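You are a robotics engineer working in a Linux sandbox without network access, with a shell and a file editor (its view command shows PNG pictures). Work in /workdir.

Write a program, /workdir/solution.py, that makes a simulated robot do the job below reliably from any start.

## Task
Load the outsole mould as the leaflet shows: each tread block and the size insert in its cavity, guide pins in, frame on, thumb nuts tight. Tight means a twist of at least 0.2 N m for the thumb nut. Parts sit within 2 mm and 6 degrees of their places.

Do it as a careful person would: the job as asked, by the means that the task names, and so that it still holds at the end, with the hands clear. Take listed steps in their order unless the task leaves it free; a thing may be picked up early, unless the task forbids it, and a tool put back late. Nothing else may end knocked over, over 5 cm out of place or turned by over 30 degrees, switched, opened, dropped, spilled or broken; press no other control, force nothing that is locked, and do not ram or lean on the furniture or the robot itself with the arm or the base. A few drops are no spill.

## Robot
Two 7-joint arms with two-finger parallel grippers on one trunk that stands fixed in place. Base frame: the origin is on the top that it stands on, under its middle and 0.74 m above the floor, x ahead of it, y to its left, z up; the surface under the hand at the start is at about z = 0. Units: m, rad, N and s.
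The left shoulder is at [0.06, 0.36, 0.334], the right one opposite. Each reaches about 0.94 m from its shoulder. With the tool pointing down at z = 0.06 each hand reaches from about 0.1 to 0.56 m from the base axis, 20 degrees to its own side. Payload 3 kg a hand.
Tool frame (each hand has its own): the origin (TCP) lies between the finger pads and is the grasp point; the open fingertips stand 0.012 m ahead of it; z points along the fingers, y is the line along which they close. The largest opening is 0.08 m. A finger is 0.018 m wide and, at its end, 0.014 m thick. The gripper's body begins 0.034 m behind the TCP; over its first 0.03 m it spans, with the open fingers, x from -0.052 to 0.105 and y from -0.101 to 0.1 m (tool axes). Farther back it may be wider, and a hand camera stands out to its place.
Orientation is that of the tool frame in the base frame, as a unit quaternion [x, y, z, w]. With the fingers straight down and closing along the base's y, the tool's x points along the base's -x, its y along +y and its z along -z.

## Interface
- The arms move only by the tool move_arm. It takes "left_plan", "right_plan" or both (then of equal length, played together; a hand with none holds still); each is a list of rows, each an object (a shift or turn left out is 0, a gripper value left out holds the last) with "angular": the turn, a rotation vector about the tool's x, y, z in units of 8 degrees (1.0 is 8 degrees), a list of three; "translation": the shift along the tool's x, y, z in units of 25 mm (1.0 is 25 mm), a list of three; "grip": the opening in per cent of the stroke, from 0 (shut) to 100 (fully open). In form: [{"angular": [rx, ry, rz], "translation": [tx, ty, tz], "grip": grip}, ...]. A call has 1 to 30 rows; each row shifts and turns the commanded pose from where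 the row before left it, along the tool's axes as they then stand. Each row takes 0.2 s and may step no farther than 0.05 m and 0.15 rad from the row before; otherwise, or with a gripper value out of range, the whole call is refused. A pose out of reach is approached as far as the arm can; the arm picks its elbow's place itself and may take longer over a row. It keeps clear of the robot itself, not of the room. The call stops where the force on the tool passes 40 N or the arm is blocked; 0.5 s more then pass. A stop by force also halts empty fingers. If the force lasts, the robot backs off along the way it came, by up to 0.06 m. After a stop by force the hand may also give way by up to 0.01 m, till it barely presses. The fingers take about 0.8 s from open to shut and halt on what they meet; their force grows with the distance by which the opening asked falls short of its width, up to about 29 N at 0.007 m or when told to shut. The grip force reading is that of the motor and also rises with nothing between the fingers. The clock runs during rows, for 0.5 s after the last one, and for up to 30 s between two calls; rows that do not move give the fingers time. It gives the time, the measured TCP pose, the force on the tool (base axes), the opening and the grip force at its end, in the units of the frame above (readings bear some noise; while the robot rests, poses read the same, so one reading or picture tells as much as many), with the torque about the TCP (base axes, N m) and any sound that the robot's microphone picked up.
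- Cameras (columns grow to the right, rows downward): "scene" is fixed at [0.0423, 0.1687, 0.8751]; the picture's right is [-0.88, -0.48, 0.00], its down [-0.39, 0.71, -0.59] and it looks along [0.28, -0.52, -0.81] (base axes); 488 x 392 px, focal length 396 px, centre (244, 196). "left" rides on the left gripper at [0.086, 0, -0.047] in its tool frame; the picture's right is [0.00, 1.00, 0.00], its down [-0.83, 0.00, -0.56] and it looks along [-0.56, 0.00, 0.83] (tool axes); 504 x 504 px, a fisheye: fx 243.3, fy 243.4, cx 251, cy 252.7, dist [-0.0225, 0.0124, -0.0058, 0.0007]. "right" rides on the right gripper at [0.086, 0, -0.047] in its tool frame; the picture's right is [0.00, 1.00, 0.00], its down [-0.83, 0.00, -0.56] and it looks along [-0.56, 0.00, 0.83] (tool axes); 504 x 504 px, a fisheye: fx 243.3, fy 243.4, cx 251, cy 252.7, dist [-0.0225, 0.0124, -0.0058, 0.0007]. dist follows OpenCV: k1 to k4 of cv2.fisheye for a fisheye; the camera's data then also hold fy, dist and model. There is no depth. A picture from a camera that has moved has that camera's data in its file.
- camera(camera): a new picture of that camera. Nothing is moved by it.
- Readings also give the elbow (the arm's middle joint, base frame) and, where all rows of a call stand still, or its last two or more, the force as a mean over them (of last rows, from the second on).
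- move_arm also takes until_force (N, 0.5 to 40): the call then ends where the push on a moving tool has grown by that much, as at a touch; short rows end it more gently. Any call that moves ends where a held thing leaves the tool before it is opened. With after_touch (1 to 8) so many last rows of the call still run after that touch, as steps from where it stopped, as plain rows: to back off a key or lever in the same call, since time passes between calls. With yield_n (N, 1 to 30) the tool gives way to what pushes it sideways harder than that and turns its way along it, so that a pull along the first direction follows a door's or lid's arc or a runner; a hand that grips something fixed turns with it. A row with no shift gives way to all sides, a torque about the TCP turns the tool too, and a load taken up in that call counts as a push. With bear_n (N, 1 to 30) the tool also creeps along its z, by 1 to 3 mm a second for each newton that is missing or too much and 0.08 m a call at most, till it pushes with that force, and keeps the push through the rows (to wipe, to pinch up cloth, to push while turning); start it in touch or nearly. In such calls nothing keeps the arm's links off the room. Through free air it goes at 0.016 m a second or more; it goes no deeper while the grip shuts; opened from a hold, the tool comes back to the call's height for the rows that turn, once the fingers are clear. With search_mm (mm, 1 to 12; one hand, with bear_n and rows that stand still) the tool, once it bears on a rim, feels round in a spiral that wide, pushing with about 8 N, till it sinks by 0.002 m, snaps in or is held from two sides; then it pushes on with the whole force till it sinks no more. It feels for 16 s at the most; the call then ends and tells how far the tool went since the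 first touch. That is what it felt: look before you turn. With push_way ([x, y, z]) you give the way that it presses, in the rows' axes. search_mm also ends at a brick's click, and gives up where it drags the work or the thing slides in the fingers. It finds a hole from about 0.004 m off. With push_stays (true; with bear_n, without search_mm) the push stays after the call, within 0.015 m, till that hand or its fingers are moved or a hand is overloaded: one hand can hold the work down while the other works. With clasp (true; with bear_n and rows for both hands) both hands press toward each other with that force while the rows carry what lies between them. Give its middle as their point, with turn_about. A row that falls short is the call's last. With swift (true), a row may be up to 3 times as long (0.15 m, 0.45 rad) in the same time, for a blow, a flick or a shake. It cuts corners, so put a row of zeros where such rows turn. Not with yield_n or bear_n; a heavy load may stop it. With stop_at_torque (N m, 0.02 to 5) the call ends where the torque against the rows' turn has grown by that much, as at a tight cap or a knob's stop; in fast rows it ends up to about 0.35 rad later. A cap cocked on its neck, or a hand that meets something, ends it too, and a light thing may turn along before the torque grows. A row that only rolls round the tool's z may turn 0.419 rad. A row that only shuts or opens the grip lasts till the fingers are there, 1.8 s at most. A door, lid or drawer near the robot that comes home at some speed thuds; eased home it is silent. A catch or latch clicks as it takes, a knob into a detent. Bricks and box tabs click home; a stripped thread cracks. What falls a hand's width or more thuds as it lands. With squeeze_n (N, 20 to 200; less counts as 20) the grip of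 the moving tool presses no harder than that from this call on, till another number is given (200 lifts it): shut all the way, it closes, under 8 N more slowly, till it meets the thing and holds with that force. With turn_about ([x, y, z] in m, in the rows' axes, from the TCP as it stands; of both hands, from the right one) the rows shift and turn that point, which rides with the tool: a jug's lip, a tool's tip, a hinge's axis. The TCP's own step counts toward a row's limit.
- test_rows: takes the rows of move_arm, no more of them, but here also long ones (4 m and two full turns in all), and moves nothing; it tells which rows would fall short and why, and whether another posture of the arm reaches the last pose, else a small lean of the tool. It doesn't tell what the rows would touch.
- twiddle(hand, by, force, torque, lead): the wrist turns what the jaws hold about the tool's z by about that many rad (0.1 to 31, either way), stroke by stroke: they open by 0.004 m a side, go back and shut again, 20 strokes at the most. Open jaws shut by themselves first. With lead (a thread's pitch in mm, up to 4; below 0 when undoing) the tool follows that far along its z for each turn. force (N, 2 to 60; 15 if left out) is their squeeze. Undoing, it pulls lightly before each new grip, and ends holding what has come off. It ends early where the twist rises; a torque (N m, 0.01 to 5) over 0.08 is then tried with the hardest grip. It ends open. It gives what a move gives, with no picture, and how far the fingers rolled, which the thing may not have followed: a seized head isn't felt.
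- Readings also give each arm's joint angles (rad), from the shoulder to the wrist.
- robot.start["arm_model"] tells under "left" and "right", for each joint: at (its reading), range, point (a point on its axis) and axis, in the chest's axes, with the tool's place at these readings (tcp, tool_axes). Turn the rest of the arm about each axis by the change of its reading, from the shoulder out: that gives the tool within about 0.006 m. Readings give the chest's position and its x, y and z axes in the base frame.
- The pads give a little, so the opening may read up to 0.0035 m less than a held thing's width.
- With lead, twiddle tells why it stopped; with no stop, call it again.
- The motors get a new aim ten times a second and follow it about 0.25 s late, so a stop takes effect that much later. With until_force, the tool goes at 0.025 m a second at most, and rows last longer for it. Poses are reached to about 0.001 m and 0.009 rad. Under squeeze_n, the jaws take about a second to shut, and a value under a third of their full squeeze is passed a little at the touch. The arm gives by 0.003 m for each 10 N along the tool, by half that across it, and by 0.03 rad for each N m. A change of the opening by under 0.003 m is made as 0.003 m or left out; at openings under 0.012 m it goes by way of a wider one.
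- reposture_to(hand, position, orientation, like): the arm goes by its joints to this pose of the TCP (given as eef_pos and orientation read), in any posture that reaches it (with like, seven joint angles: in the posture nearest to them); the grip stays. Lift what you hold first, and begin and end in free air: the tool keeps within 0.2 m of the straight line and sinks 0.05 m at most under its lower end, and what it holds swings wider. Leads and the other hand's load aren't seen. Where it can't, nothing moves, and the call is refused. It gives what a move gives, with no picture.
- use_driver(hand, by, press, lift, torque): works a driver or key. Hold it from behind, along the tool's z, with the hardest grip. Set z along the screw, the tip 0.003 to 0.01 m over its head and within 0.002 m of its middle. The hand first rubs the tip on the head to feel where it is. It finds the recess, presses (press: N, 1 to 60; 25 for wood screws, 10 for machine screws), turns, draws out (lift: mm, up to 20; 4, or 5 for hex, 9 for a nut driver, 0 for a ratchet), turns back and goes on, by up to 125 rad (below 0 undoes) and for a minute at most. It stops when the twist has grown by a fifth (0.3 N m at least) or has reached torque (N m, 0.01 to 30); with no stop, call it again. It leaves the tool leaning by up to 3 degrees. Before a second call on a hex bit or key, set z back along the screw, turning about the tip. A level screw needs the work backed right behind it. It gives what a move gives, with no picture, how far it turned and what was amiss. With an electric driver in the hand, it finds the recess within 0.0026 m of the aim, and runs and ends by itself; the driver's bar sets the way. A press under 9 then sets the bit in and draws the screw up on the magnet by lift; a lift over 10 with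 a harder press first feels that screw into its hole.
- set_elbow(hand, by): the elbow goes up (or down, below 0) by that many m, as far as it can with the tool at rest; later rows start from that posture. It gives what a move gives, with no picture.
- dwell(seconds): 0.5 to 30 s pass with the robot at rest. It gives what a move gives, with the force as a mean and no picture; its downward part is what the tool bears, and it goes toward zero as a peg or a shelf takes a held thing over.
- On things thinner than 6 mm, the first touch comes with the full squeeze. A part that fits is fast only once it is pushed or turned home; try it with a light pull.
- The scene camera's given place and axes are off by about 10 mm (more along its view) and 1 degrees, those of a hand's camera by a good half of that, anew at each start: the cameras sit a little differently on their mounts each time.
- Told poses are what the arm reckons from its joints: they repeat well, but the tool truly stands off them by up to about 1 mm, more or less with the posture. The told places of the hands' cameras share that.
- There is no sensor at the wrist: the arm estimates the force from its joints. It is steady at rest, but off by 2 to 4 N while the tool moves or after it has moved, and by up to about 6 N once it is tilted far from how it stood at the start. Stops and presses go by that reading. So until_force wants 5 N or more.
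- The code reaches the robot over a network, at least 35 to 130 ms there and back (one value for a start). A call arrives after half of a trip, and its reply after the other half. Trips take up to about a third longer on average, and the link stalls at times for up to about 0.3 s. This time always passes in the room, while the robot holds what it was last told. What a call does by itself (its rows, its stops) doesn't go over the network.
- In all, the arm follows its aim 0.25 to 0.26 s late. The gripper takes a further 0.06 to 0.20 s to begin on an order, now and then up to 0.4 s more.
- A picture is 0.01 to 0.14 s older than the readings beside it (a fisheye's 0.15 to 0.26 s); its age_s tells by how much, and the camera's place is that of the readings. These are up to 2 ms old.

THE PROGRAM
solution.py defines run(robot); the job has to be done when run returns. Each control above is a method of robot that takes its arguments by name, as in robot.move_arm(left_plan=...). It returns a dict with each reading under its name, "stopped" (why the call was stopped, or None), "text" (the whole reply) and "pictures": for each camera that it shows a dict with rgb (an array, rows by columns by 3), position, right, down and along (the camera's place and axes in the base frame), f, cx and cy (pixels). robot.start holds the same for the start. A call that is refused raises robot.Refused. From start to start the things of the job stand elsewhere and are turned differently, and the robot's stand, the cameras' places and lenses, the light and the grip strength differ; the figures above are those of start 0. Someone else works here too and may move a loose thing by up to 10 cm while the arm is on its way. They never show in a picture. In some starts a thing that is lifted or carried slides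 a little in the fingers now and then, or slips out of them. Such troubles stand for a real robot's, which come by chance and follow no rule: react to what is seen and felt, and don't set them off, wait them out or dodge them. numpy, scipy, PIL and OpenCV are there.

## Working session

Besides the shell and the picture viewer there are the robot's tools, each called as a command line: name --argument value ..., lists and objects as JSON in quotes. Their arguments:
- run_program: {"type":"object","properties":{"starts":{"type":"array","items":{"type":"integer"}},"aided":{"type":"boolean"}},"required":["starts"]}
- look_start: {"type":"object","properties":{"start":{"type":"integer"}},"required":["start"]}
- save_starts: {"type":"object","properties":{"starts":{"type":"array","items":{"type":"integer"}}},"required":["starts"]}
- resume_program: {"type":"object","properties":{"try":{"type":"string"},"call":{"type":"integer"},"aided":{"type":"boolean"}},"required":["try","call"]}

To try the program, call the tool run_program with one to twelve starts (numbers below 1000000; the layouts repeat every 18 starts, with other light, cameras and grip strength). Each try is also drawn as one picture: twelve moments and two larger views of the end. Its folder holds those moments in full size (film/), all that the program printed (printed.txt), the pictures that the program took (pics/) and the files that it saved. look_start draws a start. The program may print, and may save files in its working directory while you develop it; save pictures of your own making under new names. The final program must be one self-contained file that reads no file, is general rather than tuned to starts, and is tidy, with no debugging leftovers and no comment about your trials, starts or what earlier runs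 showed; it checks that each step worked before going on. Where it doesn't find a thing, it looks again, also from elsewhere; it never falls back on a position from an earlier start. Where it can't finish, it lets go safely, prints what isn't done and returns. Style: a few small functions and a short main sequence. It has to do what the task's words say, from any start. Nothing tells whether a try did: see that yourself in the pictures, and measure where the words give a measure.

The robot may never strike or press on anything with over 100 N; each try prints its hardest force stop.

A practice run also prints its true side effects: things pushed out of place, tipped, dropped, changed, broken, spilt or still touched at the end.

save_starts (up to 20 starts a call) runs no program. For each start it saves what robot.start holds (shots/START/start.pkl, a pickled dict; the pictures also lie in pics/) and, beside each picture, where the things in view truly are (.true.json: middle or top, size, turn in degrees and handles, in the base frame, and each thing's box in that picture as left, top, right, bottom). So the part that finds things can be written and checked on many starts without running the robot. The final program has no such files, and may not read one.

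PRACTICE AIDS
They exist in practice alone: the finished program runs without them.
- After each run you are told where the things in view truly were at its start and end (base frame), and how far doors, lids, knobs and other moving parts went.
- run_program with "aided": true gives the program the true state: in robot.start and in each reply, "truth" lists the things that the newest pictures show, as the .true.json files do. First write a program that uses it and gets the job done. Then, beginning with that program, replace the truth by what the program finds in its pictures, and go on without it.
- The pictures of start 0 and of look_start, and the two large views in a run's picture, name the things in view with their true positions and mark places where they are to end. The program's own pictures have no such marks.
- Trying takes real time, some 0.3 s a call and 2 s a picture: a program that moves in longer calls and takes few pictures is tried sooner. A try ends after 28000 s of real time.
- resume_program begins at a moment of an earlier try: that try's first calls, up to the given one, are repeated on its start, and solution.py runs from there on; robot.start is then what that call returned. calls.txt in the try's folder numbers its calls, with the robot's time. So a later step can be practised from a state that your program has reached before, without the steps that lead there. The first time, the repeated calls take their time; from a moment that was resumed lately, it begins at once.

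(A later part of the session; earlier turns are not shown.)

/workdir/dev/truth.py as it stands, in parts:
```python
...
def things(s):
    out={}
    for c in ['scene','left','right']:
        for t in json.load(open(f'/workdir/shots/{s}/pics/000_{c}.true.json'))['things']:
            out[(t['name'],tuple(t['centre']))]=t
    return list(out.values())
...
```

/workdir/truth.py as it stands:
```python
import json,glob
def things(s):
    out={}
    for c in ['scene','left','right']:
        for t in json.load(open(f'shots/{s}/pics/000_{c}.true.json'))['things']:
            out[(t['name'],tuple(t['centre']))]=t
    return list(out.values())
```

```bash
cd /workdir && cat src/a_geometry.py src/b_parts.py
```

```text
"""Load the outsole mould: size insert and tread blocks, guide pins, frame, thumb nuts."""
import itertools

import cv2
import numpy as np
from scipy.optimize import least_squares
from scipy.sparse.csgraph import dijkstra
from scipy.spatial.transform import Rotation

MM = 0.001
X, Y, Z = np.eye(3)


class Trouble(Exception):
    """A step did not work out."""


# ---------------------------------------------------------------- geometry

def dot(a, b):
    return (a * b).sum(-1)


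def unit(v):
    return v / (np.linalg.norm(v, axis=-1, keepdims=True) + 1e-12)


def spin(axis, angle):
    return Rotation.from_rotvec(np.multiply.outer(angle, axis)).as_matrix()


def pose(R=np.eye(3), p=(0, 0, 0)):
    T = np.zeros(np.shape(R)[:-2] + (4, 4))
    T[..., :3, :3], T[..., :3, 3], T[..., 3, 3] = R, p, 1
    return T


def shift(x=0.0, y=0.0, z=0.0):
    return pose(p=(x, y, z))


def turn(axis, degrees):
    return pose(spin(axis, np.radians(degrees)))


def nudge(six):
    """The pose for a shift and a rotation vector."""
    return pose(Rotation.from_rotvec(six[3:]).as_matrix(), six[:3])


def as_six(T):
    return np.append(T[:3, 3], Rotation.from_matrix(T[:3, :3]).as_rotvec())


def inv(T):
    return np.linalg.inv(T)


def apply(T, points):
    return points @ T[:3, :3].T + T[:3, 3]


def rotated(R, v):
    return (R @ v[..., None])[..., 0]


def apart(A, B):
    """Distance (m) and angle (degrees) between two poses."""
    six = as_six(inv(A) @ B)
    return np.linalg.norm(six[:3]), np.degrees(np.linalg.norm(six[3:]))


def heading(T):
    return np.degrees(np.arctan2(T[1, 0], T[0, 0]))


def slant(T):
    return np.degrees(np.arccos(np.clip(T[2, 2], -1, 1)))


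def circle(radius, centre=(0, 0), corners=24):
    a = np.linspace(0, 2 * np.pi, corners, endpoint=False)
    return np.column_stack([np.cos(a), np.sin(a)]) * radius + centre


def oblong(length, width, centre=(0, 0), bevel=0.0):
    x, y = length / 2, width / 2
    half = [(x, bevel - y), (x, y - bevel), (x - bevel, y), (bevel - x, y)] if bevel else [(x, -y), (x, y)]
    return np.vstack([half, np.negative(half)]) + centre


def side_normals(outline):
    side = unit(np.roll(outline, -1, 0) - outline)
    return np.column_stack([side[:, 1], -side[:, 0]])


def inset(outline, by):
    after = side_normals(outline)
    before = np.roll(after, 1, 0)
    return outline - by * (before + after) / (1 + dot(before, after))[:, None]


def crosses(pieces, starts, ends):
    """Which of the segments pass through one of the convex pieces (outward normals and their offsets)."""
    hit = np.zeros(len(starts), bool)
    for normals, offsets in pieces:
        rate = (ends - starts) @ normals.T + 1e-12
        at = (offsets - starts @ normals.T) / rate
        hit |= np.where(rate < 0, at, 0).max(1).clip(0) < np.where(rate > 0, at, 1).min(1).clip(None, 1)
    return hit


def raised(outline, z):
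    return np.pad(outline, ((0, 0), (0, 1)), constant_values=z)


def layers(outline, low, high, foot=(0, 0), crown=(0, 0)):
    """The rings of an upright convex piece, with chamfers (width, height) at its foot and crown."""
    profile = [(foot[0], low), (0, low + foot[1]), (0, high - crown[1]), (crown[0], high)]
    return np.array([raised(inset(outline, by), z) for by, z in dict.fromkeys(profile)])


class Solid:
    """Convex pieces (stacks of rings) and rims (outline, height, facing), in mm, with points along their edges."""

    def __init__(self, stacks, rims=(), spacing=1.5):
        self.pieces, self.boxes, edges = [], [], []
        for rings in stacks:
            onward = np.roll(rings, -1, 1)
            sides = unit(np.cross((onward - rings)[:-1], np.diff(rings, axis=0)))
            faces = np.concatenate([[0 * rings[0] - Z], sides, [0 * rings[0] + Z]])
            edges += zip(*(a.reshape(-1, 3) for a in (rings, onward, faces[:-1], faces[1:])))
            edges += zip(*(a.reshape(-1, 3) for a in (rings[:-1], rings[1:], sides, np.roll(sides, 1, 1))))
            low, high = rings.min((0, 1)) * MM, rings.max((0, 1)) * MM
            self.pieces.append((np.vstack([*sides, Z, -Z]), np.append(dot(sides, rings[:-1]) * MM, [high[2], -low[2]])))
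            self.boxes.append((shift(*(low + high) / 2), (high - low) / 2))
        for outline, z, facing in rims:
            ring = raised(outline, z)
            edges += [(a, b, facing * Z, facing * Z) for a, b in zip(ring, np.roll(ring, -1, 0))]
        samples = []
        for a, b, face, other in edges:
            count = max(1, int(np.linalg.norm(b - a) / spacing) - 1)
            samples += [((a + (b - a) * (i + 1) / (count + 1)) * MM, unit(b - a), face, other) for i in range(count)]
        self.points, self.ways, self.face, self.other = np.array(samples).transpose(1, 0, 2)
        self.bend = dot(self.face, self.other)
        self.corners = np.vstack([rings.reshape(-1, 3) for rings in stacks]) * MM
        self.centre = (self.corners.min(0) + self.corners.max(0)) / 2

    def edges(self, eye):
        """Points on the edges that show from an eye point, and how plainly (outline 1, crease less)."""
        sight = unit(eye - self.points)
        front, back = dot(self.face, sight) > 0, dot(self.other, sight) > 0
        rim, crease = front & (self.bend > 0.9999), front & back & (self.bend < 0.75)
        keep = np.flatnonzero((front != back) | crease | rim)
        points, sight = self.points[keep], sight[keep]
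        hidden = crosses(self.pieces, points + sight * 0.4 * MM + 1e-5 * (self.face + self.other)[keep], points + sight)
        backed = crosses(self.pieces, points - sight * 0.4 * MM + 1e-5 * (self.face + self.other)[keep], points - sight)
        weight = np.where(rim[keep] | ~(backed | crease[keep]), 1.0, 0.2)
        return points[~hidden], self.ways[keep][~hidden], weight[~hidden]


# ---------------------------------------------------------------- the parts and the workplace
# The mould's frame lies on the table under its middle: x runs from heel to toe, y away from the robot.

CAVITIES = {  # in the leaflet's order: step, colour, outline (mm)
    "size insert": (2, "brass", [(-41.4, -20.4), (-18.6, -20.4), (-18.7, 8.2), (-24.9, 14.3), (-41.4, 14.4)]),
    "far heel block": (2, "orange", [(-93.3, -2.4), (-87.8, 33.3), (-107.5, 31.5), (-122.7, 19.1), (-128.0, 1.3)]),
    "far breast block": (2, "black", [(-90.2, -2.1), (-55.2, 4.3), (-48.0, 28.7), (-84.8, 33.3)]),
    "near heel block": (2, "black", [(-122.7, -20.1), (-107.5, -32.5), (-86.0, -34.3), (-93.3, -5.4), (-128.0, -1.7)]),
    "near breast block": (2, "grey", [(-82.8, -34.5), (-49.8, -33.5), (-55.3, 1.2), (-90.2, -5.2)]),
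    "far waist block": (3, "orange", [(-4.8, -3.1), (32.2, 7.0), (24.9, 40.0), (-10.3, 28.9)]),
    "far ball block": (3, "black", [(35.3, 7.1), (61.8, -2.0), (70.2, 46.5), (45.3, 46.5), (27.7, 40.9)]),
    "near waist block": (3, "black", [(-12.1, -37.8), (25.7, -45.2), (32.2, 3.9), (-4.7, -6.2)]),
    "near ball block": (3, "grey", [(28.7, -45.7), (45.0, -47.5), (67.4, -42.8), (61.7, -5.1), (35.3, 4.0)]),
    "far front block": (4, "grey", [(64.9, -2.1), (99.6, 4.2), (96.6, 39.8), (73.2, 46.1)]),
    "near front block": (4, "black", [(70.3, -41.9), (102.4, -30.0), (99.8, 1.2), (64.7, -5.3)]),
    "toe block": (4, "orange", [(105.3, -28.1), (120.8, -16.0), (128.4, 4.2), (122.7, 23.0), (99.8, 38.0)]),
}
PLATE_TOP = 20 * MM
PIN_HOLES, STUDS = [(-130, 51), (135, -50)], [(-5, 56), (-45, -56)]
PLATE = oblong(310, 140, bevel=4)
OPENING = np.array([
    (-131, 0.1), (-124.8, -21.5), (-108.2, -35), (-85.2, -36.4), (-47.5, -35.9), (-13.3, -40.1), (46.1, -49.7),
    (68.8, -45.1), (104.3, -32), (122.8, -17.7), (130.9, 4.5), (124.8, 24.7), (98.8, 41.7), (72.3, 48.9), (45.2, 49.1),
    (-12, 31), (-46.4, 31), (-86.2, 36), (-108.5, 33.9), (-124.8, 20.7)])
MOULD = Solid([layers(PLATE, 0, 20)], [(np.array(c[2]), 20, 1) for c in CAVITIES.values()]
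              + [(circle(5.4, hole, 16), 20, 1) for hole in PIN_HOLES], spacing=3)
FRAME = Solid([layers(oblong(310, 140, bevel=6), 0, 8)], [(OPENING, 8, 1)]
              + [(circle(radius, hole, 16), 8, 1) for radius, holes in ((5.65, PIN_HOLES), (5.05, STUDS)) for hole in holes],
              spacing=3)

NEIGHBOURS = [  # what stands round the mould: x from, x to, y from, y to, height
    (0.405, 0.46, -0.03, 0.12, 0.165), (0.405, 0.52, -0.2, -0.08, 0.09), (0.47, 0.8, -0.15, 0.25, 0.14),
    (-0.44, -0.39, -0.08, 0.1, 0.072), (-0.47, -0.378, 0.135, 0.22, 0.05), (-0.8, -0.46, -0.1, 0.25, 0.11),
    (0.56, 1.1, 0.24, 0.47, 0.27), (-1.1, -0.52, 0.24, 0.47, 0.27), (-2, 2, 0.455, 1, 2),
    (0.198, 0.313, 0.206, 0.242, 0.025), (-0.313, -0.198, 0.206, 0.242, 0.025)]

DOWN = turn(Y, 180)
MAST = [(shift(0, 0, 0.04), (0.047, 0.047, 0.04)), (shift(-0.04, 0, 0.09), (0.105, 0.026, 0.012)),
        (shift(-0.008, 0, 0.1) @ turn(Y, -13) @ shift(z=0.45), (0.02, 0.02, 0.45))]
TABLE = (shift(z=-0.5), (2, 2, 0.5))
BODY_MARGIN = 0.036
GAMMA, DARK, FAINT = 1.6, 0.02, 0.1
```

```bash
cd /workdir && cat src/c_vision.py src/d_arms.py
```

```text
# ---------------------------------------------------------------- pictures

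class View:
    """One picture, the camera's pose and what stands between the camera and the scene."""

    def __init__(self, picture, mount=np.eye(4), screens=()):
        axes = np.column_stack([picture["right"], picture["down"], picture["along"]])
        self.told = pose(Rotation.from_matrix(axes).as_matrix(), picture["position"])
        self.pose = self.told @ mount
        self.screens = list(screens)
        self.rgb = picture["rgb"].astype(np.float32)
        self.light = (self.rgb / 255) ** GAMMA
        self.focal = np.array([picture["f"], picture.get("fy", picture["f"])])
        self.middle = np.array([picture["cx"], picture["cy"]])
        self.dist = picture.get("dist")
        tone = cv2.GaussianBlur(np.log(self.rgb + 12), (0, 0), 1.0)
        self.slope = np.stack(np.gradient(tone, axis=(1, 0)), -1)

    @property
    def eye(self):
        return self.pose[:3, 3]

    def project(self, points):
        c = (points - self.eye) @ self.pose[:3, :3]
        r = np.hypot(c[..., 0], c[..., 1]) + 1e-12
        a = np.arctan2(r, c[..., 2])
        bent = np.tan(a.clip(0, 1.5)) if self.dist is None else a * np.polyval([*self.dist[::-1], 1], a.clip(0, 1.5) ** 2)
        return self.middle + self.focal * c[..., :2] * (bent / r)[..., None]

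    def sample(self, image, pixels):
        pixels = pixels.astype(np.float32)
        return cv2.remap(image, pixels[..., 0], pixels[..., 1], cv2.INTER_CUBIC)

    def shows(self, points):
        """Which points lie in the picture with nothing known in front of them."""
        pixels = self.project(points)
        seen = ((pixels > 6) & (pixels < np.array(self.rgb.shape[1::-1]) - 7)).all(-1)
        if self.dist is not None:
            seen &= np.linalg.norm(pixels - self.middle, axis=-1) < 1.04 * self.focal[0]
        for solid, T in self.screens:
            local = inv(T)
            seen[seen] = ~crosses(solid.pieces, apply(local, points[seen]), apply(local, self.eye))
        return seen

    def edges(self, solid, T):
        """The solid's visible edge points, their pixels, the edges' normals in the picture and their weights."""
        points, ways, weight = solid.edges(apply(inv(T), self.eye))
        seen = self.shows(apply(T, points))
        points, ways, weight = points[seen], ways[seen], weight[seen]
        pixels = self.project(apply(T, points))
        along = unit(self.project(apply(T, points + ways * 0.1 * MM)) - pixels)
        return points, pixels, along[:, ::-1] * [1, -1], weight

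    def find_edges(self, pixels, normals, reach):
        """How far along each normal the plainest edge lies (px), and its contrast."""
        steps = np.arange(-reach - 1, reach + 1.01, 0.25)
        line = self.sample(self.light, pixels[:, None] + steps[:, None] * normals[:, None])
        change = np.linalg.norm(line[:, 4:] - line[:, :-4], axis=-1)
        contrast = (change / (np.linalg.norm(line[:, 4:] + line[:, :-4], axis=-1) / 2 + DARK))[:, 1:-1]
        before, at, after, steps = change[:, :-2], change[:, 1:-1], change[:, 2:], steps[3:-3]
        peak = (at >= before) & (at > after)
        best = np.arange(len(at)), (peak * np.sqrt(contrast) * np.exp(-0.5 * (steps / reach) ** 2)).argmax(1)
        fine = 0.125 * (before - after)[best] / np.minimum((before - 2 * at + after)[best], -1e-9)
        return steps[best[1]] + fine.clip(-0.2, 0.2), (contrast * peak)[best]


def fit(solid, T, views, slack, reaches=(4, 2.5, 1.5), about=np.eye(4)):
    """Move a solid till its edges meet those in the views; slack (mm, degrees) is its freedom in the frame `about`.

    Gives the pose and the share of the edges that were met."""
    slack = np.array(slack, float) * np.repeat([MM, np.pi / 180], 3)
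    free, six, share = np.flatnonzero(slack), np.zeros(6), 0.0
    before, behind = T @ about, inv(about)

    def misses(six):
        now = before @ nudge(six) @ behind
        return np.concatenate([dot(v.project(apply(now, p)) - found, n) for v, p, found, n in pairs])

    for reach in reaches:
        pairs, weights, sure = [], [], []
        for view in views:
            points, pixels, normals, weight = view.edges(solid, before @ nudge(six) @ behind)
            if len(points):
                offset, contrast = view.find_edges(pixels, normals, reach)
                pairs.append((view, points, pixels + offset[:, None] * normals, normals))
                weights.append(weight)
                sure.append((contrast / FAINT - 0.5).clip(0, 1))
        if sum(map(len, weights)) < 12:
            return T, 0.0
        weights, sure = np.concatenate(weights), np.concatenate(sure)
        for _ in range(3):
            miss = misses(six)
            J = np.column_stack([(misses(six + 1e-6 * e) - miss) / 1e-6 for e in np.eye(6)[free]])
            w = weights * sure / (1 + (miss / (0.25 * reach)) ** 2) ** 2
            H = J.T @ (J * w[:, None]) + np.diag(slack[free] ** -2.0)
            six[free] -= np.linalg.solve(H, J.T @ (w * miss) + six[free] / slack[free] ** 2)
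        share = np.average(sure * np.exp(-0.5 * (misses(six) / 0.6) ** 2), weights=weights)
    return before @ nudge(six) @ behind, share


# ---------------------------------------------------------------- arms

def beads(a, b, radius, count):
    return [np.append(p, radius) for p in np.linspace(a, b, count)]


HAND_BALLS = np.array(
    beads([-0.01, -0.091, -0.045], [-0.01, 0.091, -0.045], 0.011, 13)
    + beads([0.01, -0.091, -0.045], [0.01, 0.091, -0.045], 0.011, 13)
    + beads([0, -0.08, -0.065], [0, 0.08, -0.065], 0.023, 7) + beads([0, -0.08, -0.092], [0, 0.08, -0.092], 0.023, 7)
    + [[-0.041, y, z, 0.013] for y in (-0.009, 0.009) for z in (-0.055, -0.078)]
    + [[0.092, 0, -0.06, 0.024], [0.055, 0, -0.085, 0.012], [0, 0, -0.125, 0.045], [0, 0, -0.16, 0.046]])


def finger_balls(gap):
    tips = [[x, s * (gap / 2 + y), z, 0.004] for s in (-1, 1) for x in (-0.005, 0.005) for y in (0.004, 0.01)
            for z in (0.008, 0)]
    return np.array(tips + [[0, s * (gap / 2 + 0.014), -0.02, 0.012] for s in (-1, 1)])


def hand_screen(gap):
    """The hand's body and fingers as they block its camera's sight."""
    fingers = [layers(oblong(21, width, (0, s * (gap / MM / 2 + width / 2 - 0.5))), low, high) for s in (-1, 1)
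               for width, low, high in ((17, -12, 13), (30, -40, -6))]
    return Solid(fingers + [layers(oblong(50, 210), -120, -31)], spacing=1000)


def solve_turn(axis, v, a, value, branch):
    """The turn of v about an axis that makes its product with a equal a value, and whether there is one."""
    along = dot(v, axis) * dot(a, axis)
    cos, sin = dot(a, v) - along, dot(a, np.cross(axis, v))
    ratio = (value - along) / np.hypot(cos, sin)
    return np.arctan2(sin, cos) + branch * np.arccos(ratio.clip(-1, 1)), abs(ratio) <= 1


def angle_about(axis, v, w):
    return np.arctan2(dot(axis, np.cross(v, w)), dot(v, w) - dot(v, axis) * dot(w, axis))


class Chain:
    """An arm's kinematics and its bulk as balls."""

    def __init__(self, model, chest):
        self.at = np.array(model["at"])
        self.low, self.high = np.array(model["range"]).T
        self.point = apply(chest, np.array(model["point"]))
        self.axis = unit(np.array(model["axis"]) @ chest[:3, :3].T)
        self.tool = chest @ pose(Rotation.from_matrix(np.transpose(model["tool_axes"])).as_matrix(), model["tcp"])
        self.foot = self.point[0] * [1, 1, 0]
        self.side = np.sign(self.foot[1])
        links = self.link_balls()
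        self.balls = np.vstack(links)
        self.link = np.concatenate([[i] * len(balls) for i, balls in enumerate(links)])

    def link_balls(self):
        foot, (shoulder, bend, elbow, wrist) = self.foot, self.point[[1, 2, 3, 5]]
        a2, a4, a6 = -self.side * self.axis[[1, 3, 5]]
        upper, fore = unit(bend - shoulder), self.axis[4] * np.sign(self.axis[4] @ (wrist - elbow))
        neck, top = apply(self.tool, np.array([[0, 0, -0.207], [0, 0, -0.247]]))
        return [[[*foot + 0.03 * Z, 0.078], [*foot + 0.09 * Z, 0.066], [*foot + 0.03 * Z - 0.08 * X, 0.085]],
                beads(foot + 0.15 * Z, foot + 0.21 * Z, 0.058, 2)
                + beads(shoulder - 0.04 * a2 - 0.06 * Z, shoulder - 0.072 * a2, 0.058, 2),
                beads(shoulder + 0.072 * a2, shoulder + 0.04 * a2 + 0.06 * upper, 0.058, 2)
                + beads(shoulder, shoulder + 0.19 * upper, 0.058, 4),
                beads(shoulder + 0.25 * upper, elbow + 0.055 * a4, 0.058, 2),
                beads(elbow - 0.055 * a4, wrist - 0.31 * fore, 0.058, 2),
                beads(wrist - 0.26 * fore, wrist - 0.21 * fore, 0.056, 2) + [[*wrist + 0.07 * a6, 0.055]]
                + beads(wrist - 0.15 * fore + 0.05 * a6, wrist - 0.06 * fore + 0.08 * a6, 0.04, 3),
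                beads(wrist, neck, 0.05, 3) + [[*top, 0.045]],
                np.column_stack([apply(self.tool, HAND_BALLS[:, :3]), HAND_BALLS[:, 3]])]

    def joint(self, i, by):
        R = spin(self.axis[i], by)
        return pose(R, self.point[i] - R @ self.point[i])

    def frames(self, q):
        q = np.atleast_2d(q)
        T = [np.tile(np.eye(4), (len(q), 1, 1))]
        for i in range(7):
            T.append(T[-1] @ self.joint(i, q[:, i] - self.at[i]))
        return np.stack(T, 1)

    def forward(self, q):
        return self.frames(q)[:, 7] @ self.tool

    def centres(self, q):
        T = self.frames(q)[:, self.link]
        return rotated(T[..., :3, :3], self.balls[:, :3]) + T[..., :3, 3]

    def postures(self, T, count=110):
        """Joint angles that put the tool at T, one for each setting of the last joint and each branch."""
        last, wrist_branch, shoulder_branch = (g.ravel() for g in np.meshgrid(
            np.linspace(self.low[6], self.high[6], count), [-1, 1], [-1, 1]))
        a, (shoulder, elbow, wrist) = self.axis, self.point[[1, 3, 5]]
        d = np.zeros((7, len(last)))
        d[6] = last - self.at[6]
        G = T @ inv(self.tool) @ self.joint(6, -d[6])
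        R, upper, fore = G[:, :3, :3], shoulder - elbow, wrist - elbow
        v = rotated(R.transpose(0, 2, 1), shoulder - R @ wrist - G[:, :3, 3])
        d[3], spans = solve_turn(a[3], fore, upper, (upper @ upper + fore @ fore - dot(v, v)) / 2, -1)
        w = spin(a[3], -d[3]) @ upper - fore
        d[5], bends = solve_turn(a[5], v, a[4], w @ a[4], wrist_branch)
        d[4] = angle_about(a[4], rotated(spin(a[5], d[5]), v), w)
        R = R @ (spin(a[3], d[3]) @ spin(a[4], d[4]) @ spin(a[5], d[5])).transpose(0, 2, 1)
        d[1], _ = solve_turn(a[1], a[2], a[0], R @ a[2] @ a[0], shoulder_branch)
        d[0] = angle_about(a[0], spin(a[1], d[1]) @ a[2], R @ a[2])
        d[2] = angle_about(a[2], a[1], (spin(a[0], d[0]) @ spin(a[1], d[1])).transpose(0, 2, 1) @ R @ a[1])
        q = self.low + (d.T + self.at - self.low) % (2 * np.pi)
        return q[spans & bends & (self.spare(q) > 0.03) & (q[:, 3] > 0.6)]

    def spare(self, q):
        return np.minimum(q - self.low, self.high - q).min(-1)

    def strain(self, q):
        """How awkward postures are."""
        return 0.15 * (q[:, 2] ** 2 + q[:, 4] ** 2) + 0.03 / self.spare(q) + 0.1 / (q[:, 3] - 0.5)


def ball_gap(centres, radii, others, other_radii):
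    return (np.linalg.norm(centres[:, :, None] - others[:, None], axis=-1) - radii[:, None] - other_radii).min((1, 2))


def box_gap(centres, radii, boxes):
    """The least distance of each set of balls from the boxes (pose, half sizes)."""
    back, half = inv(np.array([T for T, _ in boxes])), np.array([h for _, h in boxes])
    local = (centres @ back[:, :3].reshape(-1, 4)[:, :3].T).reshape(*centres.shape[:2], -1, 3) + back[:, :3, 3]
    out = abs(local) - half
    return (np.linalg.norm(out.clip(0), axis=-1) + out.max(-1).clip(None, 0) - radii[:, None]).min((1, 2))


def rows_between(start, end, step=0.04, least=1):
    """Rows that take the tool straight from one pose to another."""
    six = as_six(inv(start) @ end)
    count = int(np.ceil(max(np.linalg.norm(six[:3]) / step, np.linalg.norm(six[3:]) / 0.12, least)))
    return [{"angular": (six[3:] / count / np.radians(8)).tolist(),
             "translation": (six[:3] / count @ spin(six[3:], i / count) / 0.025).tolist()} for i in range(count)]


class Arm:
    """One arm with its gripper and camera."""

    def __init__(self, cell, name):
        start = cell.robot.start
        self.cell, self.name = cell, name
        self.chain = Chain(start["arm_model"][name], pose(np.transpose(start["chest axes"]), start["chest position"]))
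        self.aim = self.tool
        self.mount = np.eye(4)
        self.lens = inv(self.chain.tool) @ View(start["pictures"][name]).told
        self.load = np.zeros((0, 4))

    def reading(self, key):
        return np.array(self.cell.readings[f"{self.name}_{key}"])

    @property
    def tool(self):
        return pose(Rotation.from_quat(self.reading("orientation")).as_matrix(), self.reading("eef_pos"))

    @property
    def joints(self):
        return self.reading("joint angles")

    @property
    def gap(self):
        return float(self.reading("finger_gap"))

    @property
    def other(self):
        return next(arm for arm in self.cell.arms if arm is not self)

    def look(self):
        picture = self.cell.robot.camera(camera=self.name)["pictures"][self.name]
        view = View(picture, self.mount)
        view.tool = view.told @ inv(self.lens)
        view.screens = [(hand_screen(self.gap), view.tool)]
        return view

    def move(self, *targets, step=0.04, rest=0, **options):
        """Go straight through the poses; tells whether something stopped the tool."""
        rows = [row for a, b in zip((self.aim, *targets), targets) for row in rows_between(a, b, step)] + [{}] * rest
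        self.aim = targets[-1]
        for i in range(0, len(rows), 30):
            if self.cell.call("move_arm", **{f"{self.name}_plan": rows[i:i + 30]}, **options)["stopped"]:
                self.aim = self.tool
                return True
        return False

    def grip(self, gap, **options):
        rows = [{"grip": float(np.clip(gap / 0.08 * 100, 0, 100))}]
        self.cell.call("move_arm", **{f"{self.name}_plan": rows}, **options)
        return self.gap

    def body_gap(self, q, beside):
        """How far postures keep from the robot's own body and from the other arm in the posture `beside`."""
        chain, twin = self.chain, self.other.chain
        centres, radii = chain.centres(q), chain.balls[:, 3]
        near, far, big = chain.link <= 2, chain.link >= 5, radii > 0.02
        own = ball_gap(centres[:, far], radii[far], centres[:, near], radii[near])
        both = ball_gap(centres[:, big], radii[big], twin.centres(beside)[:, big], radii[big])
        return np.minimum.reduce([own, both - 0.005, box_gap(centres[:, ~near], radii[~near], MAST)]) - BODY_MARGIN

    def room_gap(self, q, boxes):
        outer = self.chain.link >= 3
        return box_gap(self.chain.centres(q)[:, outer], self.chain.balls[outer, 3], boxes)

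    def posture_for(self, poses, beside=None):
        """The cost and the joint angles at the first pose of the best way to reach the poses in turn."""
        beside = self.other.rest if beside is None else beside
        boxes, first, cost = self.cell.boxes(), None, 0
        for T in poses:
            q = self.chain.postures(T)
            if not len(q):
                return np.inf, None
            gap = np.minimum(self.body_gap(q, beside), self.room_gap(q, boxes) - 0.003)
            here = np.where(gap > 0, self.chain.strain(q) + 0.004 / (gap.clip(0) + 0.002), np.inf)
            if first is None:
                first, now = q, q
            else:
                jump = abs(now[:, None] - q).max(-1)
                nearest = jump.argmin(1)
                here, now = np.where(jump.min(1) < 0.6, here[nearest] + jump.min(1), np.inf), q[nearest]
            cost = cost + here
        best = np.argmin(cost + 0.03 * abs(first - self.joints).sum(1))
        return (cost[best] / len(poses), first[best]) if np.isfinite(cost[best]) else (np.inf, None)

    def leeway(self, q, boxes):
        """For each posture the gaps to the robot, from the arm to the room, and from fingers and load to the room."""
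        small, T = np.vstack([finger_balls(self.gap), self.load]), self.chain.forward(q)
        centres = rotated(T[:, None, :3, :3], small[:, :3]) + T[:, None, :3, 3]
        return np.column_stack([self.body_gap(q, self.other.joints), self.room_gap(q, boxes),
                                box_gap(centres, small[:, 3], boxes)])

    def passable(self, a, b, boxes):
        q = np.linspace(a, b, int(abs(b - a).max() / 0.04) + 3)
        tcp = self.chain.forward(q)[:, :3, 3]
        stray = np.linalg.norm(tcp - np.linspace(tcp[0], tcp[-1], len(q)), axis=1).max()
        if stray > 0.17 or tcp[:, 2].min() < min(tcp[0, 2], tcp[-1, 2]) - 0.035:
            return False
        gaps = self.leeway(q, boxes)
        share = np.linspace(0, 1, len(q))[:, None]
        run = 0.04 * abs(b - a).max()
        wanted = np.minimum(np.minimum(gaps[0] + run * share, gaps[-1] + run * (1 - share)) - 0.003, [0.0, 0.025, 0.02])
        return bool((gaps >= wanted).all())

    def route(self, goal, spread):
        """Postures to pass through on the way to a goal posture, or None."""
        start, boxes = self.joints, self.cell.boxes()
        if spread < 0.5 and self.passable(start, goal, boxes):
            return [goal]
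        rng, nodes = self.cell.rng, [self.rest]
        for share, rise in itertools.product((0, 0.3, 0.5, 0.7, 1), (0.07, 0.14, 0.24)):
            between = start + share * (goal - start)
            q = self.chain.postures(shift(z=rise) @ self.chain.forward(between)[0])
            nodes += list(q[np.argsort(abs(q - between).sum(1))[:1]])
        nodes = np.array(nodes)
        nodes = np.vstack([nodes, nodes[rng.integers(len(nodes), size=120)] + rng.normal(0, spread, (120, 7))])
        nodes = nodes[(self.chain.spare(nodes) > 0.06) & (self.leeway(nodes, boxes) > [0.01, 0.035, 0.035]).all(1)]
        nodes = np.vstack([start, goal, nodes])
        length = np.linalg.norm((nodes[:, None] - nodes) * [1, 1, 0.8, 0.8, 0.5, 0.5, 0.3], axis=-1) + 0.6
        length[0, 1] = np.inf
        checked = set()
        while len(checked) < 400:
            before = dijkstra(length, indices=0, return_predecessors=True)[1]
            if before[1] < 0:
                break
            way = [1]
            while way[0]:
                way.insert(0, before[way[0]])
            for i, j in zip(way, way[1:]):
                if (i, j) not in checked and not self.passable(nodes[i], nodes[j], boxes):
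                    length[i, j] = np.inf
                checked.add((i, j))
            if np.isfinite(length[way[:-1], way[1:]]).all():
                return list(nodes[way[1:]])
        return None

    def travel(self, goal):
        """Go by the joints to a posture, clear of everything known."""
        for spread in (0.3, 0.4, 0.6, 0.8):
            if abs(self.joints - goal).max() < 0.02:
                return
            way = self.route(goal, spread)
            if way and all(self.swing(q) for q in way):
                return
        raise Trouble(f"the {self.name} arm finds no way")

    def swing(self, q):
        T = self.chain.forward(q)[0]
        try:
            reply = self.cell.call("reposture_to", hand=self.name, position=T[:3, 3].tolist(), like=q.tolist(),
                                   orientation=Rotation.from_matrix(T[:3, :3]).as_quat().tolist())
        except self.cell.robot.Refused:
            return False
        arrived = not reply["stopped"] and apart(self.tool, T)[0] < 0.004
        self.aim = T if arrived else self.tool
        return arrived

    @property
    def rest(self):
        """A posture that is out of the other arm's way and above all things."""
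        q = self.chain.postures(pose(p=self.chain.foot) @ turn(Z, self.chain.side * 35) @ shift(0.36, 0, 0.36) @ DOWN)
        return q[self.chain.strain(q).argmin()]
```

```bash
cd /workdir && cat src/e_cell.py src/z_main.py dev/harness.py dev/truth.py dev/cam.py dev/fake.py
```

```text
# ---------------------------------------------------------------- the workplace as the robot knows it

class Cell:
    """The robot, its latest readings and where things were last seen."""

    def __init__(self, robot):
        self.robot, self.readings = robot, dict(robot.start)
        self.rng = np.random.default_rng(0)
        self.arms = [Arm(self, name) for name in ("left", "right")]
        self.active = self.arms[1]
        self.mould = None

    def call(self, control, **arguments):
        reply = getattr(self.robot, control)(**arguments)
        self.readings.update(reply)
        return reply

    def boxes(self):
        if self.mould is None:
            return [(shift(z=-0.3), (2, 2, 0.5)), (shift(1.0, 0, 0), (0.42, 2, 0.27))]
        M = self.mould
        return [TABLE, (M @ shift(0, 0, 0.02), (0.155, 0.07, 0.025)),
                (M @ shift(0, 0.2555, 0) @ turn(X, -27.2) @ shift(0, 0.065, 0.15), (0.24, 0.065, 0.15))
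                ] + [(M @ shift((a + b) / 2, (c + d) / 2), ((b - a) / 2, (d - c) / 2, h)) for a, b, c, d, h in NEIGHBOURS]

    def use(self, arm):
        """Make room for an arm by sending the other to its rest."""
        if abs(arm.other.joints - arm.other.rest).max() > 0.3:
            arm.other.travel(arm.other.rest)
        self.active = arm

    def peek(self, point, distance, arms=None, yaws=range(0, 360, 30), tilts=(19, 0, 35)):
        """Take a picture of a point from the handiest pose at that distance."""
        options = []
        for arm, yaw, tilt in itertools.product(arms or self.arms, yaws, tilts):
            T = turn(Z, yaw) @ turn(Y, tilt) @ DOWN
            sight = apply(turn(Y, -19), Z)
            T[:3, 3] = point - T[:3, :3] @ (arm.lens[:3, 3] + distance * sight)
            cost, q = arm.posture_for([T])
            if np.isfinite(cost) and arm.leeway(q, self.boxes())[0, 2] > 0.02:
                cost += 0.1 * abs(q - arm.joints).sum() + 0.01 * abs(tilt - tilts[0]) + (arm is not self.active)
                options.append((cost, arm, q))
        if not options:
            return None
        _, arm, q = min(options, key=lambda option: option[0])
        self.use(arm)
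        arm.travel(q)
        return arm.look()


def rectify(view, frame, half, cell_size):
    """The picture laid on the plane z = 0 of a frame (rows along y), and which of it shows."""
    xs, ys = (np.arange(-h, h + 1e-9, cell_size) for h in half)
    grid = apply(frame, np.stack([*np.meshgrid(xs, ys), np.zeros((len(ys), len(xs)))], -1))
    return view.sample(view.rgb, view.project(grid)), view.shows(grid), grid


def spot_mould(view, yaws):
    """The mould's pose in one picture, by the pattern of its dark cavities, and how well it fits."""
    size = 3 * MM
    flat, seen, grid = rectify(view, shift(view.eye[0], view.eye[1], PLATE_TOP), (0.5, 0.5), size)
    tone = np.log(flat.mean(-1).clip(0) + 12)
    tone = cv2.GaussianBlur(np.where(seen, tone - np.median(tone[seen]), 0), (0, 0), 1)
    places = []
    for yaw in yaws:
        pattern = np.zeros((121, 121), np.float32)
        for outline, value in [(PLATE, 1)] + [(np.array(c[2]), -1) for c in CAVITIES.values()]:
            corners = outline @ turn(Z, yaw)[:2, :2].T * MM / size + 60
            cv2.fillPoly(pattern, [np.round(corners * 16).astype(np.int32)], value, shift=4)
        plate = abs(pattern)
        match, mean, square = (cv2.matchTemplate(t, k / plate.sum(), cv2.TM_CCORR) for t, k in (
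            (tone, pattern - plate * pattern.sum() / plate.sum()), (tone, plate), (tone ** 2, plate)))
        match /= np.sqrt((square - mean ** 2).clip(0) + 0.02)
        row, column = np.unravel_index(match.argmax(), match.shape)
        places.append((match.max(), shift(*grid[row + 60, column + 60, :2]) @ turn(Z, yaw)))
    T = max(places, key=lambda place: place[0])[1]
    sight = (view.eye - T[:3, 3]) / view.eye[2]
    fits = [fit(MOULD, shift(*sight * rise) @ T, [view], (8, 8, 8, 1, 1, 2), (5, 4, 3, 2, 1.5))
            for rise in np.array([0, -5, 5, -10, 10, -15, 15]) * MM]
    return max(fits, key=lambda f: f[1])


def level(T, z=0.0):
    return shift(T[0, 3], T[1, 3], z) @ turn(Z, heading(T))


def find_mould(cell):
    for arm in cell.arms:
        arm.move(shift(-0.06, 0, max(0.36 - arm.aim[2, 3], 0)) @ arm.aim)
    for y in (-0.2, 0.2, -0.45, 0.0, 0.45):
        view = cell.peek(np.array([0.28, y, 0]), 0.4)
        T, share = spot_mould(view, range(0, 360, 4)) if view else (None, 0)
        if share > 0.5:
            cell.mould = level(T)
            return
    raise Trouble("the mould is not to be seen")


def calibrate(cell, arm):
    """Work out how the arm's camera truly sits, from pictures of the mould taken from several sides."""
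    corners = raised(oblong(0.2, 0.1), PLATE_TOP)
    seen, x = [], np.zeros(9)

    def mould(x):
        return cell.mould @ nudge([x[6], x[7], 0, 0, 0, x[8]])

    def misses(x):
        return np.concatenate([(apply(told @ nudge(x[:6]), local) - apply(mould(x), corners)).ravel()
                               for told, local in seen] + [0.03 * x])

    for yaw, distance, along in ((0, 0.24, -0.08), (90, 0.19, 0.12), (180, 0.19, -0.08), (-90, 0.19, 0.12)):
        points = (apply(cell.mould, np.array([-u * arm.chain.side, 0, PLATE_TOP])) for u in (along, 0.0, 0.1))
        view = next(filter(None, (cell.peek(p, distance, [arm], (yaw, yaw - 30, yaw + 30)) for p in points)), None)
        T, share = spot_mould(view, heading(cell.mould) + np.array([-2, 0, 2])) if view else (None, 0)
        print('   view', yaw, round(share, 2))  #DBG
        if share > 0.5:
            seen.append((view.told, apply(inv(view.pose) @ T, corners)))
            x = least_squares(misses, x, x_scale=0.01).x
            arm.mount = nudge(x[:6])
    if len(seen) < 2:
        raise Trouble(f"the {arm.name} camera does not see the mould")
    print(arm.name, len(seen), 'mount', (x * 1000).round(1), 'rms', (misses(x).std() * 1000).round(2))  #DBG
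    cell.mould = mould(x)
    print('mould', cell.mould[:2, 3] * 1000, heading(cell.mould))  #DBG


LOOKOUTS = [(-0.3, 0.26), (-0.26, -0.06), (0, -0.12), (0, 0.13), (0.25, -0.06), (0.3, 0.26)]


def run(robot):
    cell = Cell(robot)
    find_mould(cell)
    views = []
    for arm in cell.arms[::-1]:
        calibrate(cell, arm)
    for u, v in LOOKOUTS:
        views.append(cell.peek(apply(cell.mould, np.array([u, v, 0])), 0.28))
    import pickle
    pickle.dump(dict(views=views, mould=cell.mould, mounts=[a.mount for a in cell.arms]), open('survey.pkl', 'wb'))
import pickle,time,shutil,traceback,sys
import numpy as np
class Rec:
    def __init__(s,robot):
        s._r=robot; s.start=robot.start; s.Refused=robot.Refused; s._f=open('calls.pkl','wb'); pickle.dump(robot.start,s._f); s.n=0; s.real=0; s.truth=robot.start.get('truth'); s.clock=0
    def __getattr__(s,name):
        def f(**kw):
            t=time.time(); s.n+=1
            try: o=getattr(s._r,name)(**kw)
            except s.Refused as e:
                pickle.dump((name,kw,str(e)),s._f); print('   REFUSED',s.n,name,e); raise
            finally: s.real+=time.time()-t
            pickle.dump((name,kw,dict(o)),s._f); s._f.flush()
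            if 'truth' in o: s.truth=o['truth']
            s.clock=o.get('clock',s.clock)
            return o
        return f
def run(robot):
    shutil.copy('/workdir/dev/main.py','main_used.py')
    import main
    np.set_printoptions(precision=2,suppress=True,linewidth=200)
    r=Rec(robot); t=time.time(); main.REC=r
    out=sys.stdout; sys.stdout=open('log.txt','w',buffering=1)
    try: main.run(r)
    except Exception: traceback.print_exc(file=sys.stdout)
    finally:
        sys.stdout.close(); sys.stdout=out
        print(''.join(open('log.txt').readlines()[-2:])[-300:],'real %.0f s, in calls %.0f s'%(time.time()-t,r.real))
class Refused(Exception): pass
class Done(BaseException): pass
def load(d):
    f=open(d+'/calls.pkl','rb'); start=pickle.load(f); calls=[]
    while True:
        try: calls.append(pickle.load(f))
        except Exception: return start,calls
class Replay:
    Refused=Refused
    def __init__(s,d,upto=10**9): s.start,s.calls=load(d); s.n=0; s.upto=upto; s.truth=s.start.get('truth'); s.clock=0
    def __getattr__(s,name):
        def f(**kw):
            if s.n>=min(len(s.calls),s.upto): raise Done()
            nm,k,o=s.calls[s.n]; s.n+=1
            if nm!=name: print('replay diverged at',s.n,nm,name); raise Done()
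            if isinstance(o,str): raise Refused(o)
            s.truth=o.get('truth',s.truth); s.clock=o.get('clock',s.clock); return o
        return f
import json,glob
def things(s):
    out={}
    for c in ['scene','left','right']:
        for t in json.load(open(f'/workdir/shots/{s}/pics/000_{c}.true.json'))['things']:
            out[(t['name'],tuple(t['centre']))]=t
    return list(out.values())
Y0=[{0:-.35,1:-.35,2:-.35,11:-.35,14:-.35,17:-.35,12:-.3,10:-.25,15:-.2,4:-.15}.get(s,-.05) for s in range(18)]
import numpy as np, cv2
def cam_R(P): 
    M=np.column_stack([P['right'],P['down'],P['along']]); u,_,vt=np.linalg.svd(M); return u@vt
def project(P,X):
    c=(np.asarray(X)-P['position'])@cam_R(P)
    if 'dist' not in P:
        return np.stack([P['cx']+P['f']*c[...,0]/c[...,2],P['cy']+P['f']*c[...,1]/c[...,2]],-1)
    r=np.hypot(c[...,0],c[...,1])+1e-12; th=np.arctan2(r,c[...,2]); k=P['dist']; t2=th*th
    d=th*(1+t2*(k[0]+t2*(k[1]+t2*(k[2]+t2*k[3]))))/r
    return np.stack([P['cx']+P['f']*d*c[...,0],P['cy']+P['fy']*d*c[...,1]],-1)
def warp(P,o,u,v,w,h,res):
    j,i=np.meshgrid(np.arange(w),np.arange(h))
    X=np.asarray(o)+j[...,None]*res*np.asarray(u)+i[...,None]*res*np.asarray(v)
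    m=project(P,X).astype(np.float32)
    return cv2.remap(P['rgb'],m[...,0],m[...,1],cv2.INTER_CUBIC)
def save(n,im): cv2.imwrite('/workdir/v/'+n+'.png',np.ascontiguousarray(im[...,::-1]) if im.ndim==3 else im)
def gridwarp(P,o,u,v,ur,vr,res,step=0.02,gain=1.0):
    """plane picture; u to the right, v up; labels in mm"""
    w=int((ur[1]-ur[0])/res); h=int((vr[1]-vr[0])/res); u=np.array(u,float); v=np.array(v,float)
    im=warp(P,np.array(o)+u*ur[0]+v*vr[1],u,-v,w,h,res)
    im=np.clip(255*(im/255.)**(1/gain),0,255).astype(np.uint8).copy(); ov=im.copy()
    for a in np.arange(np.ceil(ur[0]/step),ur[1]/step)*step:
        j=int(round((a-ur[0])/res)); cv2.line(ov,(j,0),(j,h),(255,0,255) if abs(a)<1e-9 else (0,255,255),1); cv2.putText(im,'%d'%round(a*1000),(j+2,12),0,0.4,(255,0,0),1); cv2.putText(ov,'%d'%round(a*1000),(j+2,12),0,0.4,(255,0,0),1)
    for a in np.arange(np.ceil(vr[0]/step),vr[1]/step)*step:
        i=int(round((vr[1]-a)/res)); cv2.line(ov,(0,i),(w,i),(255,0,255) if abs(a)<1e-9 else (0,255,255),1); cv2.putText(im,'%d'%round(a*1000),(2,i-2),0,0.4,(255,0,0),1); cv2.putText(ov,'%d'%round(a*1000),(2,i-2),0,0.4,(255,0,0),1)
    return cv2.addWeighted(im,0.7,ov,0.3,0)
def tile(rows):
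    rows=[np.hstack([np.pad(i,((0,max(k.shape[0] for k in r)-i.shape[0]),(0,4),(0,0))) for i in r]) for r in rows]
    w=max(r.shape[1] for r in rows); return np.vstack([np.pad(r,((0,4),(0,w-r.shape[1]),(0,0))) for r in rows])
import pickle,numpy as np,main
from scipy.spatial.transform import Rotation
class Fake:
    class Refused(Exception): pass
    def __init__(s,n): s.start=pickle.load(open(f'/workdir/shots/{n}/start.pkl','rb')); s.log=[]
    def reposture_to(s,hand,position,orientation,like):
        s.log.append((hand,np.round(like,2))); return {'stopped':None,hand+'_eef_pos':position,hand+'_orientation':orientation,hand+'_joint angles':like}
    def camera(s,camera): return s.start
    def move_arm(s,**k): return {'stopped':None}
```

```bash
cd /workdir && cat dev/ba.py && ls runs && ls runs/009_start0 && python -c "
import sys; sys.path.insert(0,'dev')
from truth import *
for t in things(0): print(t)
" | cut -c1-300
```

```text
import sys; sys.path.insert(0,'/workdir/dev')
import pickle, main, numpy as np, cv2
from main import *
from scipy.spatial import cKDTree
from cam import save, tile
np.set_printoptions(precision=2,suppress=True,linewidth=200)
def revive(v):
    v.rgb=v.rgb.astype(np.float32); v.light=(v.rgb/255)**main.GAMMA
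    v.slope=np.stack(np.gradient(cv2.GaussianBlur(np.log(v.rgb+12),(0,0),1.0),axis=(1,0)),-1); return v
def overlay(v,items,centre=None,size=160,zoom=4,gain=0.7):
    c=v.project(centre) if centre is not None else np.array([252,252.])
    o=np.round(c-size/2).astype(int)
    im=cv2.warpAffine(np.clip(v.rgb,0,255).astype(np.uint8),np.array([[zoom,0,(-o[0]+.5)*zoom-.5],[0,zoom,(-o[1]+.5)*zoom-.5]],float),(int(size*zoom),int(size*zoom)),flags=cv2.INTER_CUBIC)
    im=(255*(im/255.)**gain).astype(np.uint8)
    for k,(solid,T) in enumerate(items):
        for p in v.edges(solid,T)[1]:
            cv2.circle(im,tuple(np.round(((p-o+.5)*zoom-.5)*16).astype(int)),14,[(0,255,0),(255,0,255),(0,255,255)][k%3],-1,shift=4)
    return im
def adjust(build,x0,sig,views,reaches=(3,2,1.5,1.5),vs=(0.5,0.15),bias=True,minw=0,verbose=True):
    """build(x)->list per view of [(solid,T)] or a single list; x in mm/deg. per-view pose corrections; edge bias toward dark"""
    x0=np.array(x0,float); sig=np.array(sig,float)*np.ones(len(x0)); x=x0.copy(); N=len(views); E=np.zeros((N,6)); b=0.0
    base=[v.pose.copy() for v in views]; vsig=np.repeat([vs[0]*MM,np.radians(vs[1])],3); free=np.flatnonzero(sig)
    def world(x):
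        items=build(x); return items
    for reach in reaches:
        items=world(x); pert=[world(x+1e-4*np.eye(len(x))[k]) for k in free]; rows=[]
        for i,v in enumerate(views):
            v.pose=base[i]@nudge(E[i])
            for j,(solid,T) in enumerate(items):
                if hasattr(v,'only') and j not in v.only: continue
                pts,pix,nrm,w=v.edges(solid,T)
                if not len(pts): continue
                idx=cKDTree(solid.points).query(pts)[1]; off,con=v.find_edges(pix,nrm,reach)
                P=apply(T,pts); J=np.zeros((len(P),len(free)+6*N+1))
                for k,it in enumerate(pert):
                    s2,T2=it[j]
                    if len(s2.points)==len(solid.points): J[:,k]=dot(v.project(apply(T2,s2.points[idx]))-pix,nrm)/1e-4
                    else: raise SystemExit('count changed')
                keep=v.pose
                for k in range(6):
                    v.pose=keep@nudge(1e-6*np.eye(6)[k]); J[:,len(free)+6*i+k]=dot(v.project(P)-pix,nrm)/1e-6
                v.pose=keep
                ends=v.sample(v.light,pix[:,None]+(off[:,None,None]+np.array([-1,1])[:,None])*nrm[:,None]).sum(-1)
                sg=np.clip((ends[:,0]-ends[:,1])/(ends.sum(1)+0.05)*2,-1,1); J[:,-1]=sg
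                w=w*(w>minw)*(con/FAINT-.5).clip(0,1)
                rows.append((J,off,w,np.full(len(w),i)))
        J,off,w,vi=(np.concatenate(a) for a in zip(*rows))
        cur=np.concatenate([(x-x0)[free],E.ravel(),[0]]); S=np.concatenate([sig[free],np.tile(vsig,N),[1 if bias else 1e-6]]); d=np.zeros(len(cur)); d[-1]=b
        for _ in range(6):
            r=J@d-off; W=w/(1+(r/(0.25*reach))**2)**2/0.3**2
            H=J.T@(J*W[:,None])+np.diag(S**-2.); d=np.linalg.solve(H,J.T@(W*off)-cur/S**2)
        x[free]+=d[:len(free)]; E+=d[len(free):-1].reshape(N,6); b=d[-1]; r=J@d-off
    sd=np.zeros(len(x)); sd[free]=np.sqrt(np.diag(np.linalg.inv(H)))[:len(free)]
    for i,v in enumerate(views): v.pose=base[i]@nudge(E[i]); v.base=base[i]
    if verbose: print('bias',round(b,3),'rms',np.array([1.48*np.median(abs(r[(vi==i)&(w>.2)])) for i in range(N)]))
    return x,sd,E
002_start3
003_start3
004_start3
005_start0
006_start3
007_start0
007_start3
008_start3
009_start0
009_start1
009_start11
009_start12
009_start14
009_start16
009_start17
009_start2
009_start4
009_start5
009_start6
009_start8
010_start3
011_start3
calls.pkl
calls.txt
film
film.png
log.txt
main_used.py
pics
printed.txt
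solution.py
survey.pkl
{'name': 'orange tread block', 'centre': [0.38, -0.573, 0.01], 'size': [0.028, 0.064, 0.02], 'yaw': 76.0, 'tilt': 0, 'foot_top_z': [0.0, 0.02], 'box': [179, 89, 202, 134]}
{'name': 'grey tread block', 'centre': [0.197, -0.658, 0.01], 'size': [0.034, 0.047, 0.02], 'yaw': 34.0, 'tilt': 0, 'foot_top_z': [0.0, 0.02], 'box': [105, -4, 155, 35]}
{'name': 'grey tread block', 'centre': [0.343, -0.686, 0.01], 'size': [0.037, 0.05, 0.02], 'yaw': 33.0, 'tilt': 0, 'foot_top_z': [0.0, 0.02], 'box': [96, 81, 135, 123]}
{'name': 'black tread block', 'centre': [0.241, -0.119, 0.01], 'size': [0.041, 0.047, 0.02], 'yaw': 176.0, 'tilt': 0, 'foot_top_z': [0.0, 0.02], 'box': [439, 50, 481, 95]}
{'name': 'black tread block', 'centre': [0.143, -0.068, 0.01], 'size': [0.043, 0.048, 0.02], 'yaw': -166.0, 'tilt': 0, 'foot_top_z': [0.0, 0.02]}
{'name': 'orange tread block', 'centre': [0.529, -0.017, 0.01], 'size': [0.041, 0.042, 0.02], 'yaw': -140.0, 'tilt': 0, 'foot_top_z': [0.0, 0.02], 'box': [458, 206, 475, 229]}
{'name': 'black tread block', 'centre': [0.115, -0.148, 0.01], 'size': [0.041, 0.034, 0.02], 'yaw': -99.0, 'tilt': 0, 'foot_top_z': [0.0, 0.02]}
{'name': 'black tread block', 'centre': [0.374, -0.107, 0.01], 'size': [0.041, 0.031, 0.02], 'yaw': -118.0, 'tilt': 0, 'foot_top_z': [0.0, 0.02], 'box': [448, 124, 471, 158]}
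{'name': 'orange tread block', 'centre': [0.571, -0.644, 0.01], 'size': [0.039, 0.035, 0.02], 'yaw': 82.0, 'tilt': 0, 'foot_top_z': [0.0, 0.02], 'box': [151, 222, 172, 242]}
{'name': 'brass size insert', 'centre': [0.312, -0.09, 0.008], 'size': [0.022, 0.034, 0.016], 'yaw': -124.0, 'tilt': 0, 'foot_top_z': [0.0, 0.016], 'box': [455, 94, 485, 132]}
{'name': 'blue mould frame', 'centre': [0.418, -0.35, 0.016], 'size': [0.31, 0.14, 0.008], 'yaw': -90.0, 'tilt': 0, 'foot_top_z': [0.012, 0.02], 'box': [237, 85, 451, 202]}
{'name': 'guide pin', 'centre': [0.468, -0.058, 0.027], 'size': [0.01, 0.01, 0.045], 'yaw': 90.0, 'tilt': 0, 'foot_top_z': [0.004, 0.049], 'box': [466, 190, 480, 202]}
{'name': 'guide pin', 'centre': [0.468, -0.642, 0.027], 'size': [0.01, 0.01, 0.045], 'yaw': 90.0, 'tilt': 0, 'foot_top_z': [0.004, 0.049], 'box': [139, 173, 153, 185]}
{'name': 'thumb nut', 'centre': [0.181, -0.147, 0.009], 'size': [0.027, 0.027, 0.018], 'yaw': -23.0, 'tilt': 0, 'foot_top_z': [0.0, 0.018], 'box': [439, 29, 469, 56]}
{'name': 'thumb nut', 'centre': [0.293, -0.675, 0.013], 'size': [0.027, 0.027, 0.018], 'yaw': 90.0, 'tilt': 90, 'foot_top_z': [-0.005, 0.03], 'box': [106, 57, 134, 80]}
{'name': 'leaflet', 'centre': [0.599, -0.377, 0.133], 'size': [0.42, 0.193, 0.265], 'yaw': -91.0, 'tilt': 0, 'foot_top_z': [0.0, 0.265], 'box': [156, 193, 479, 406]}
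```

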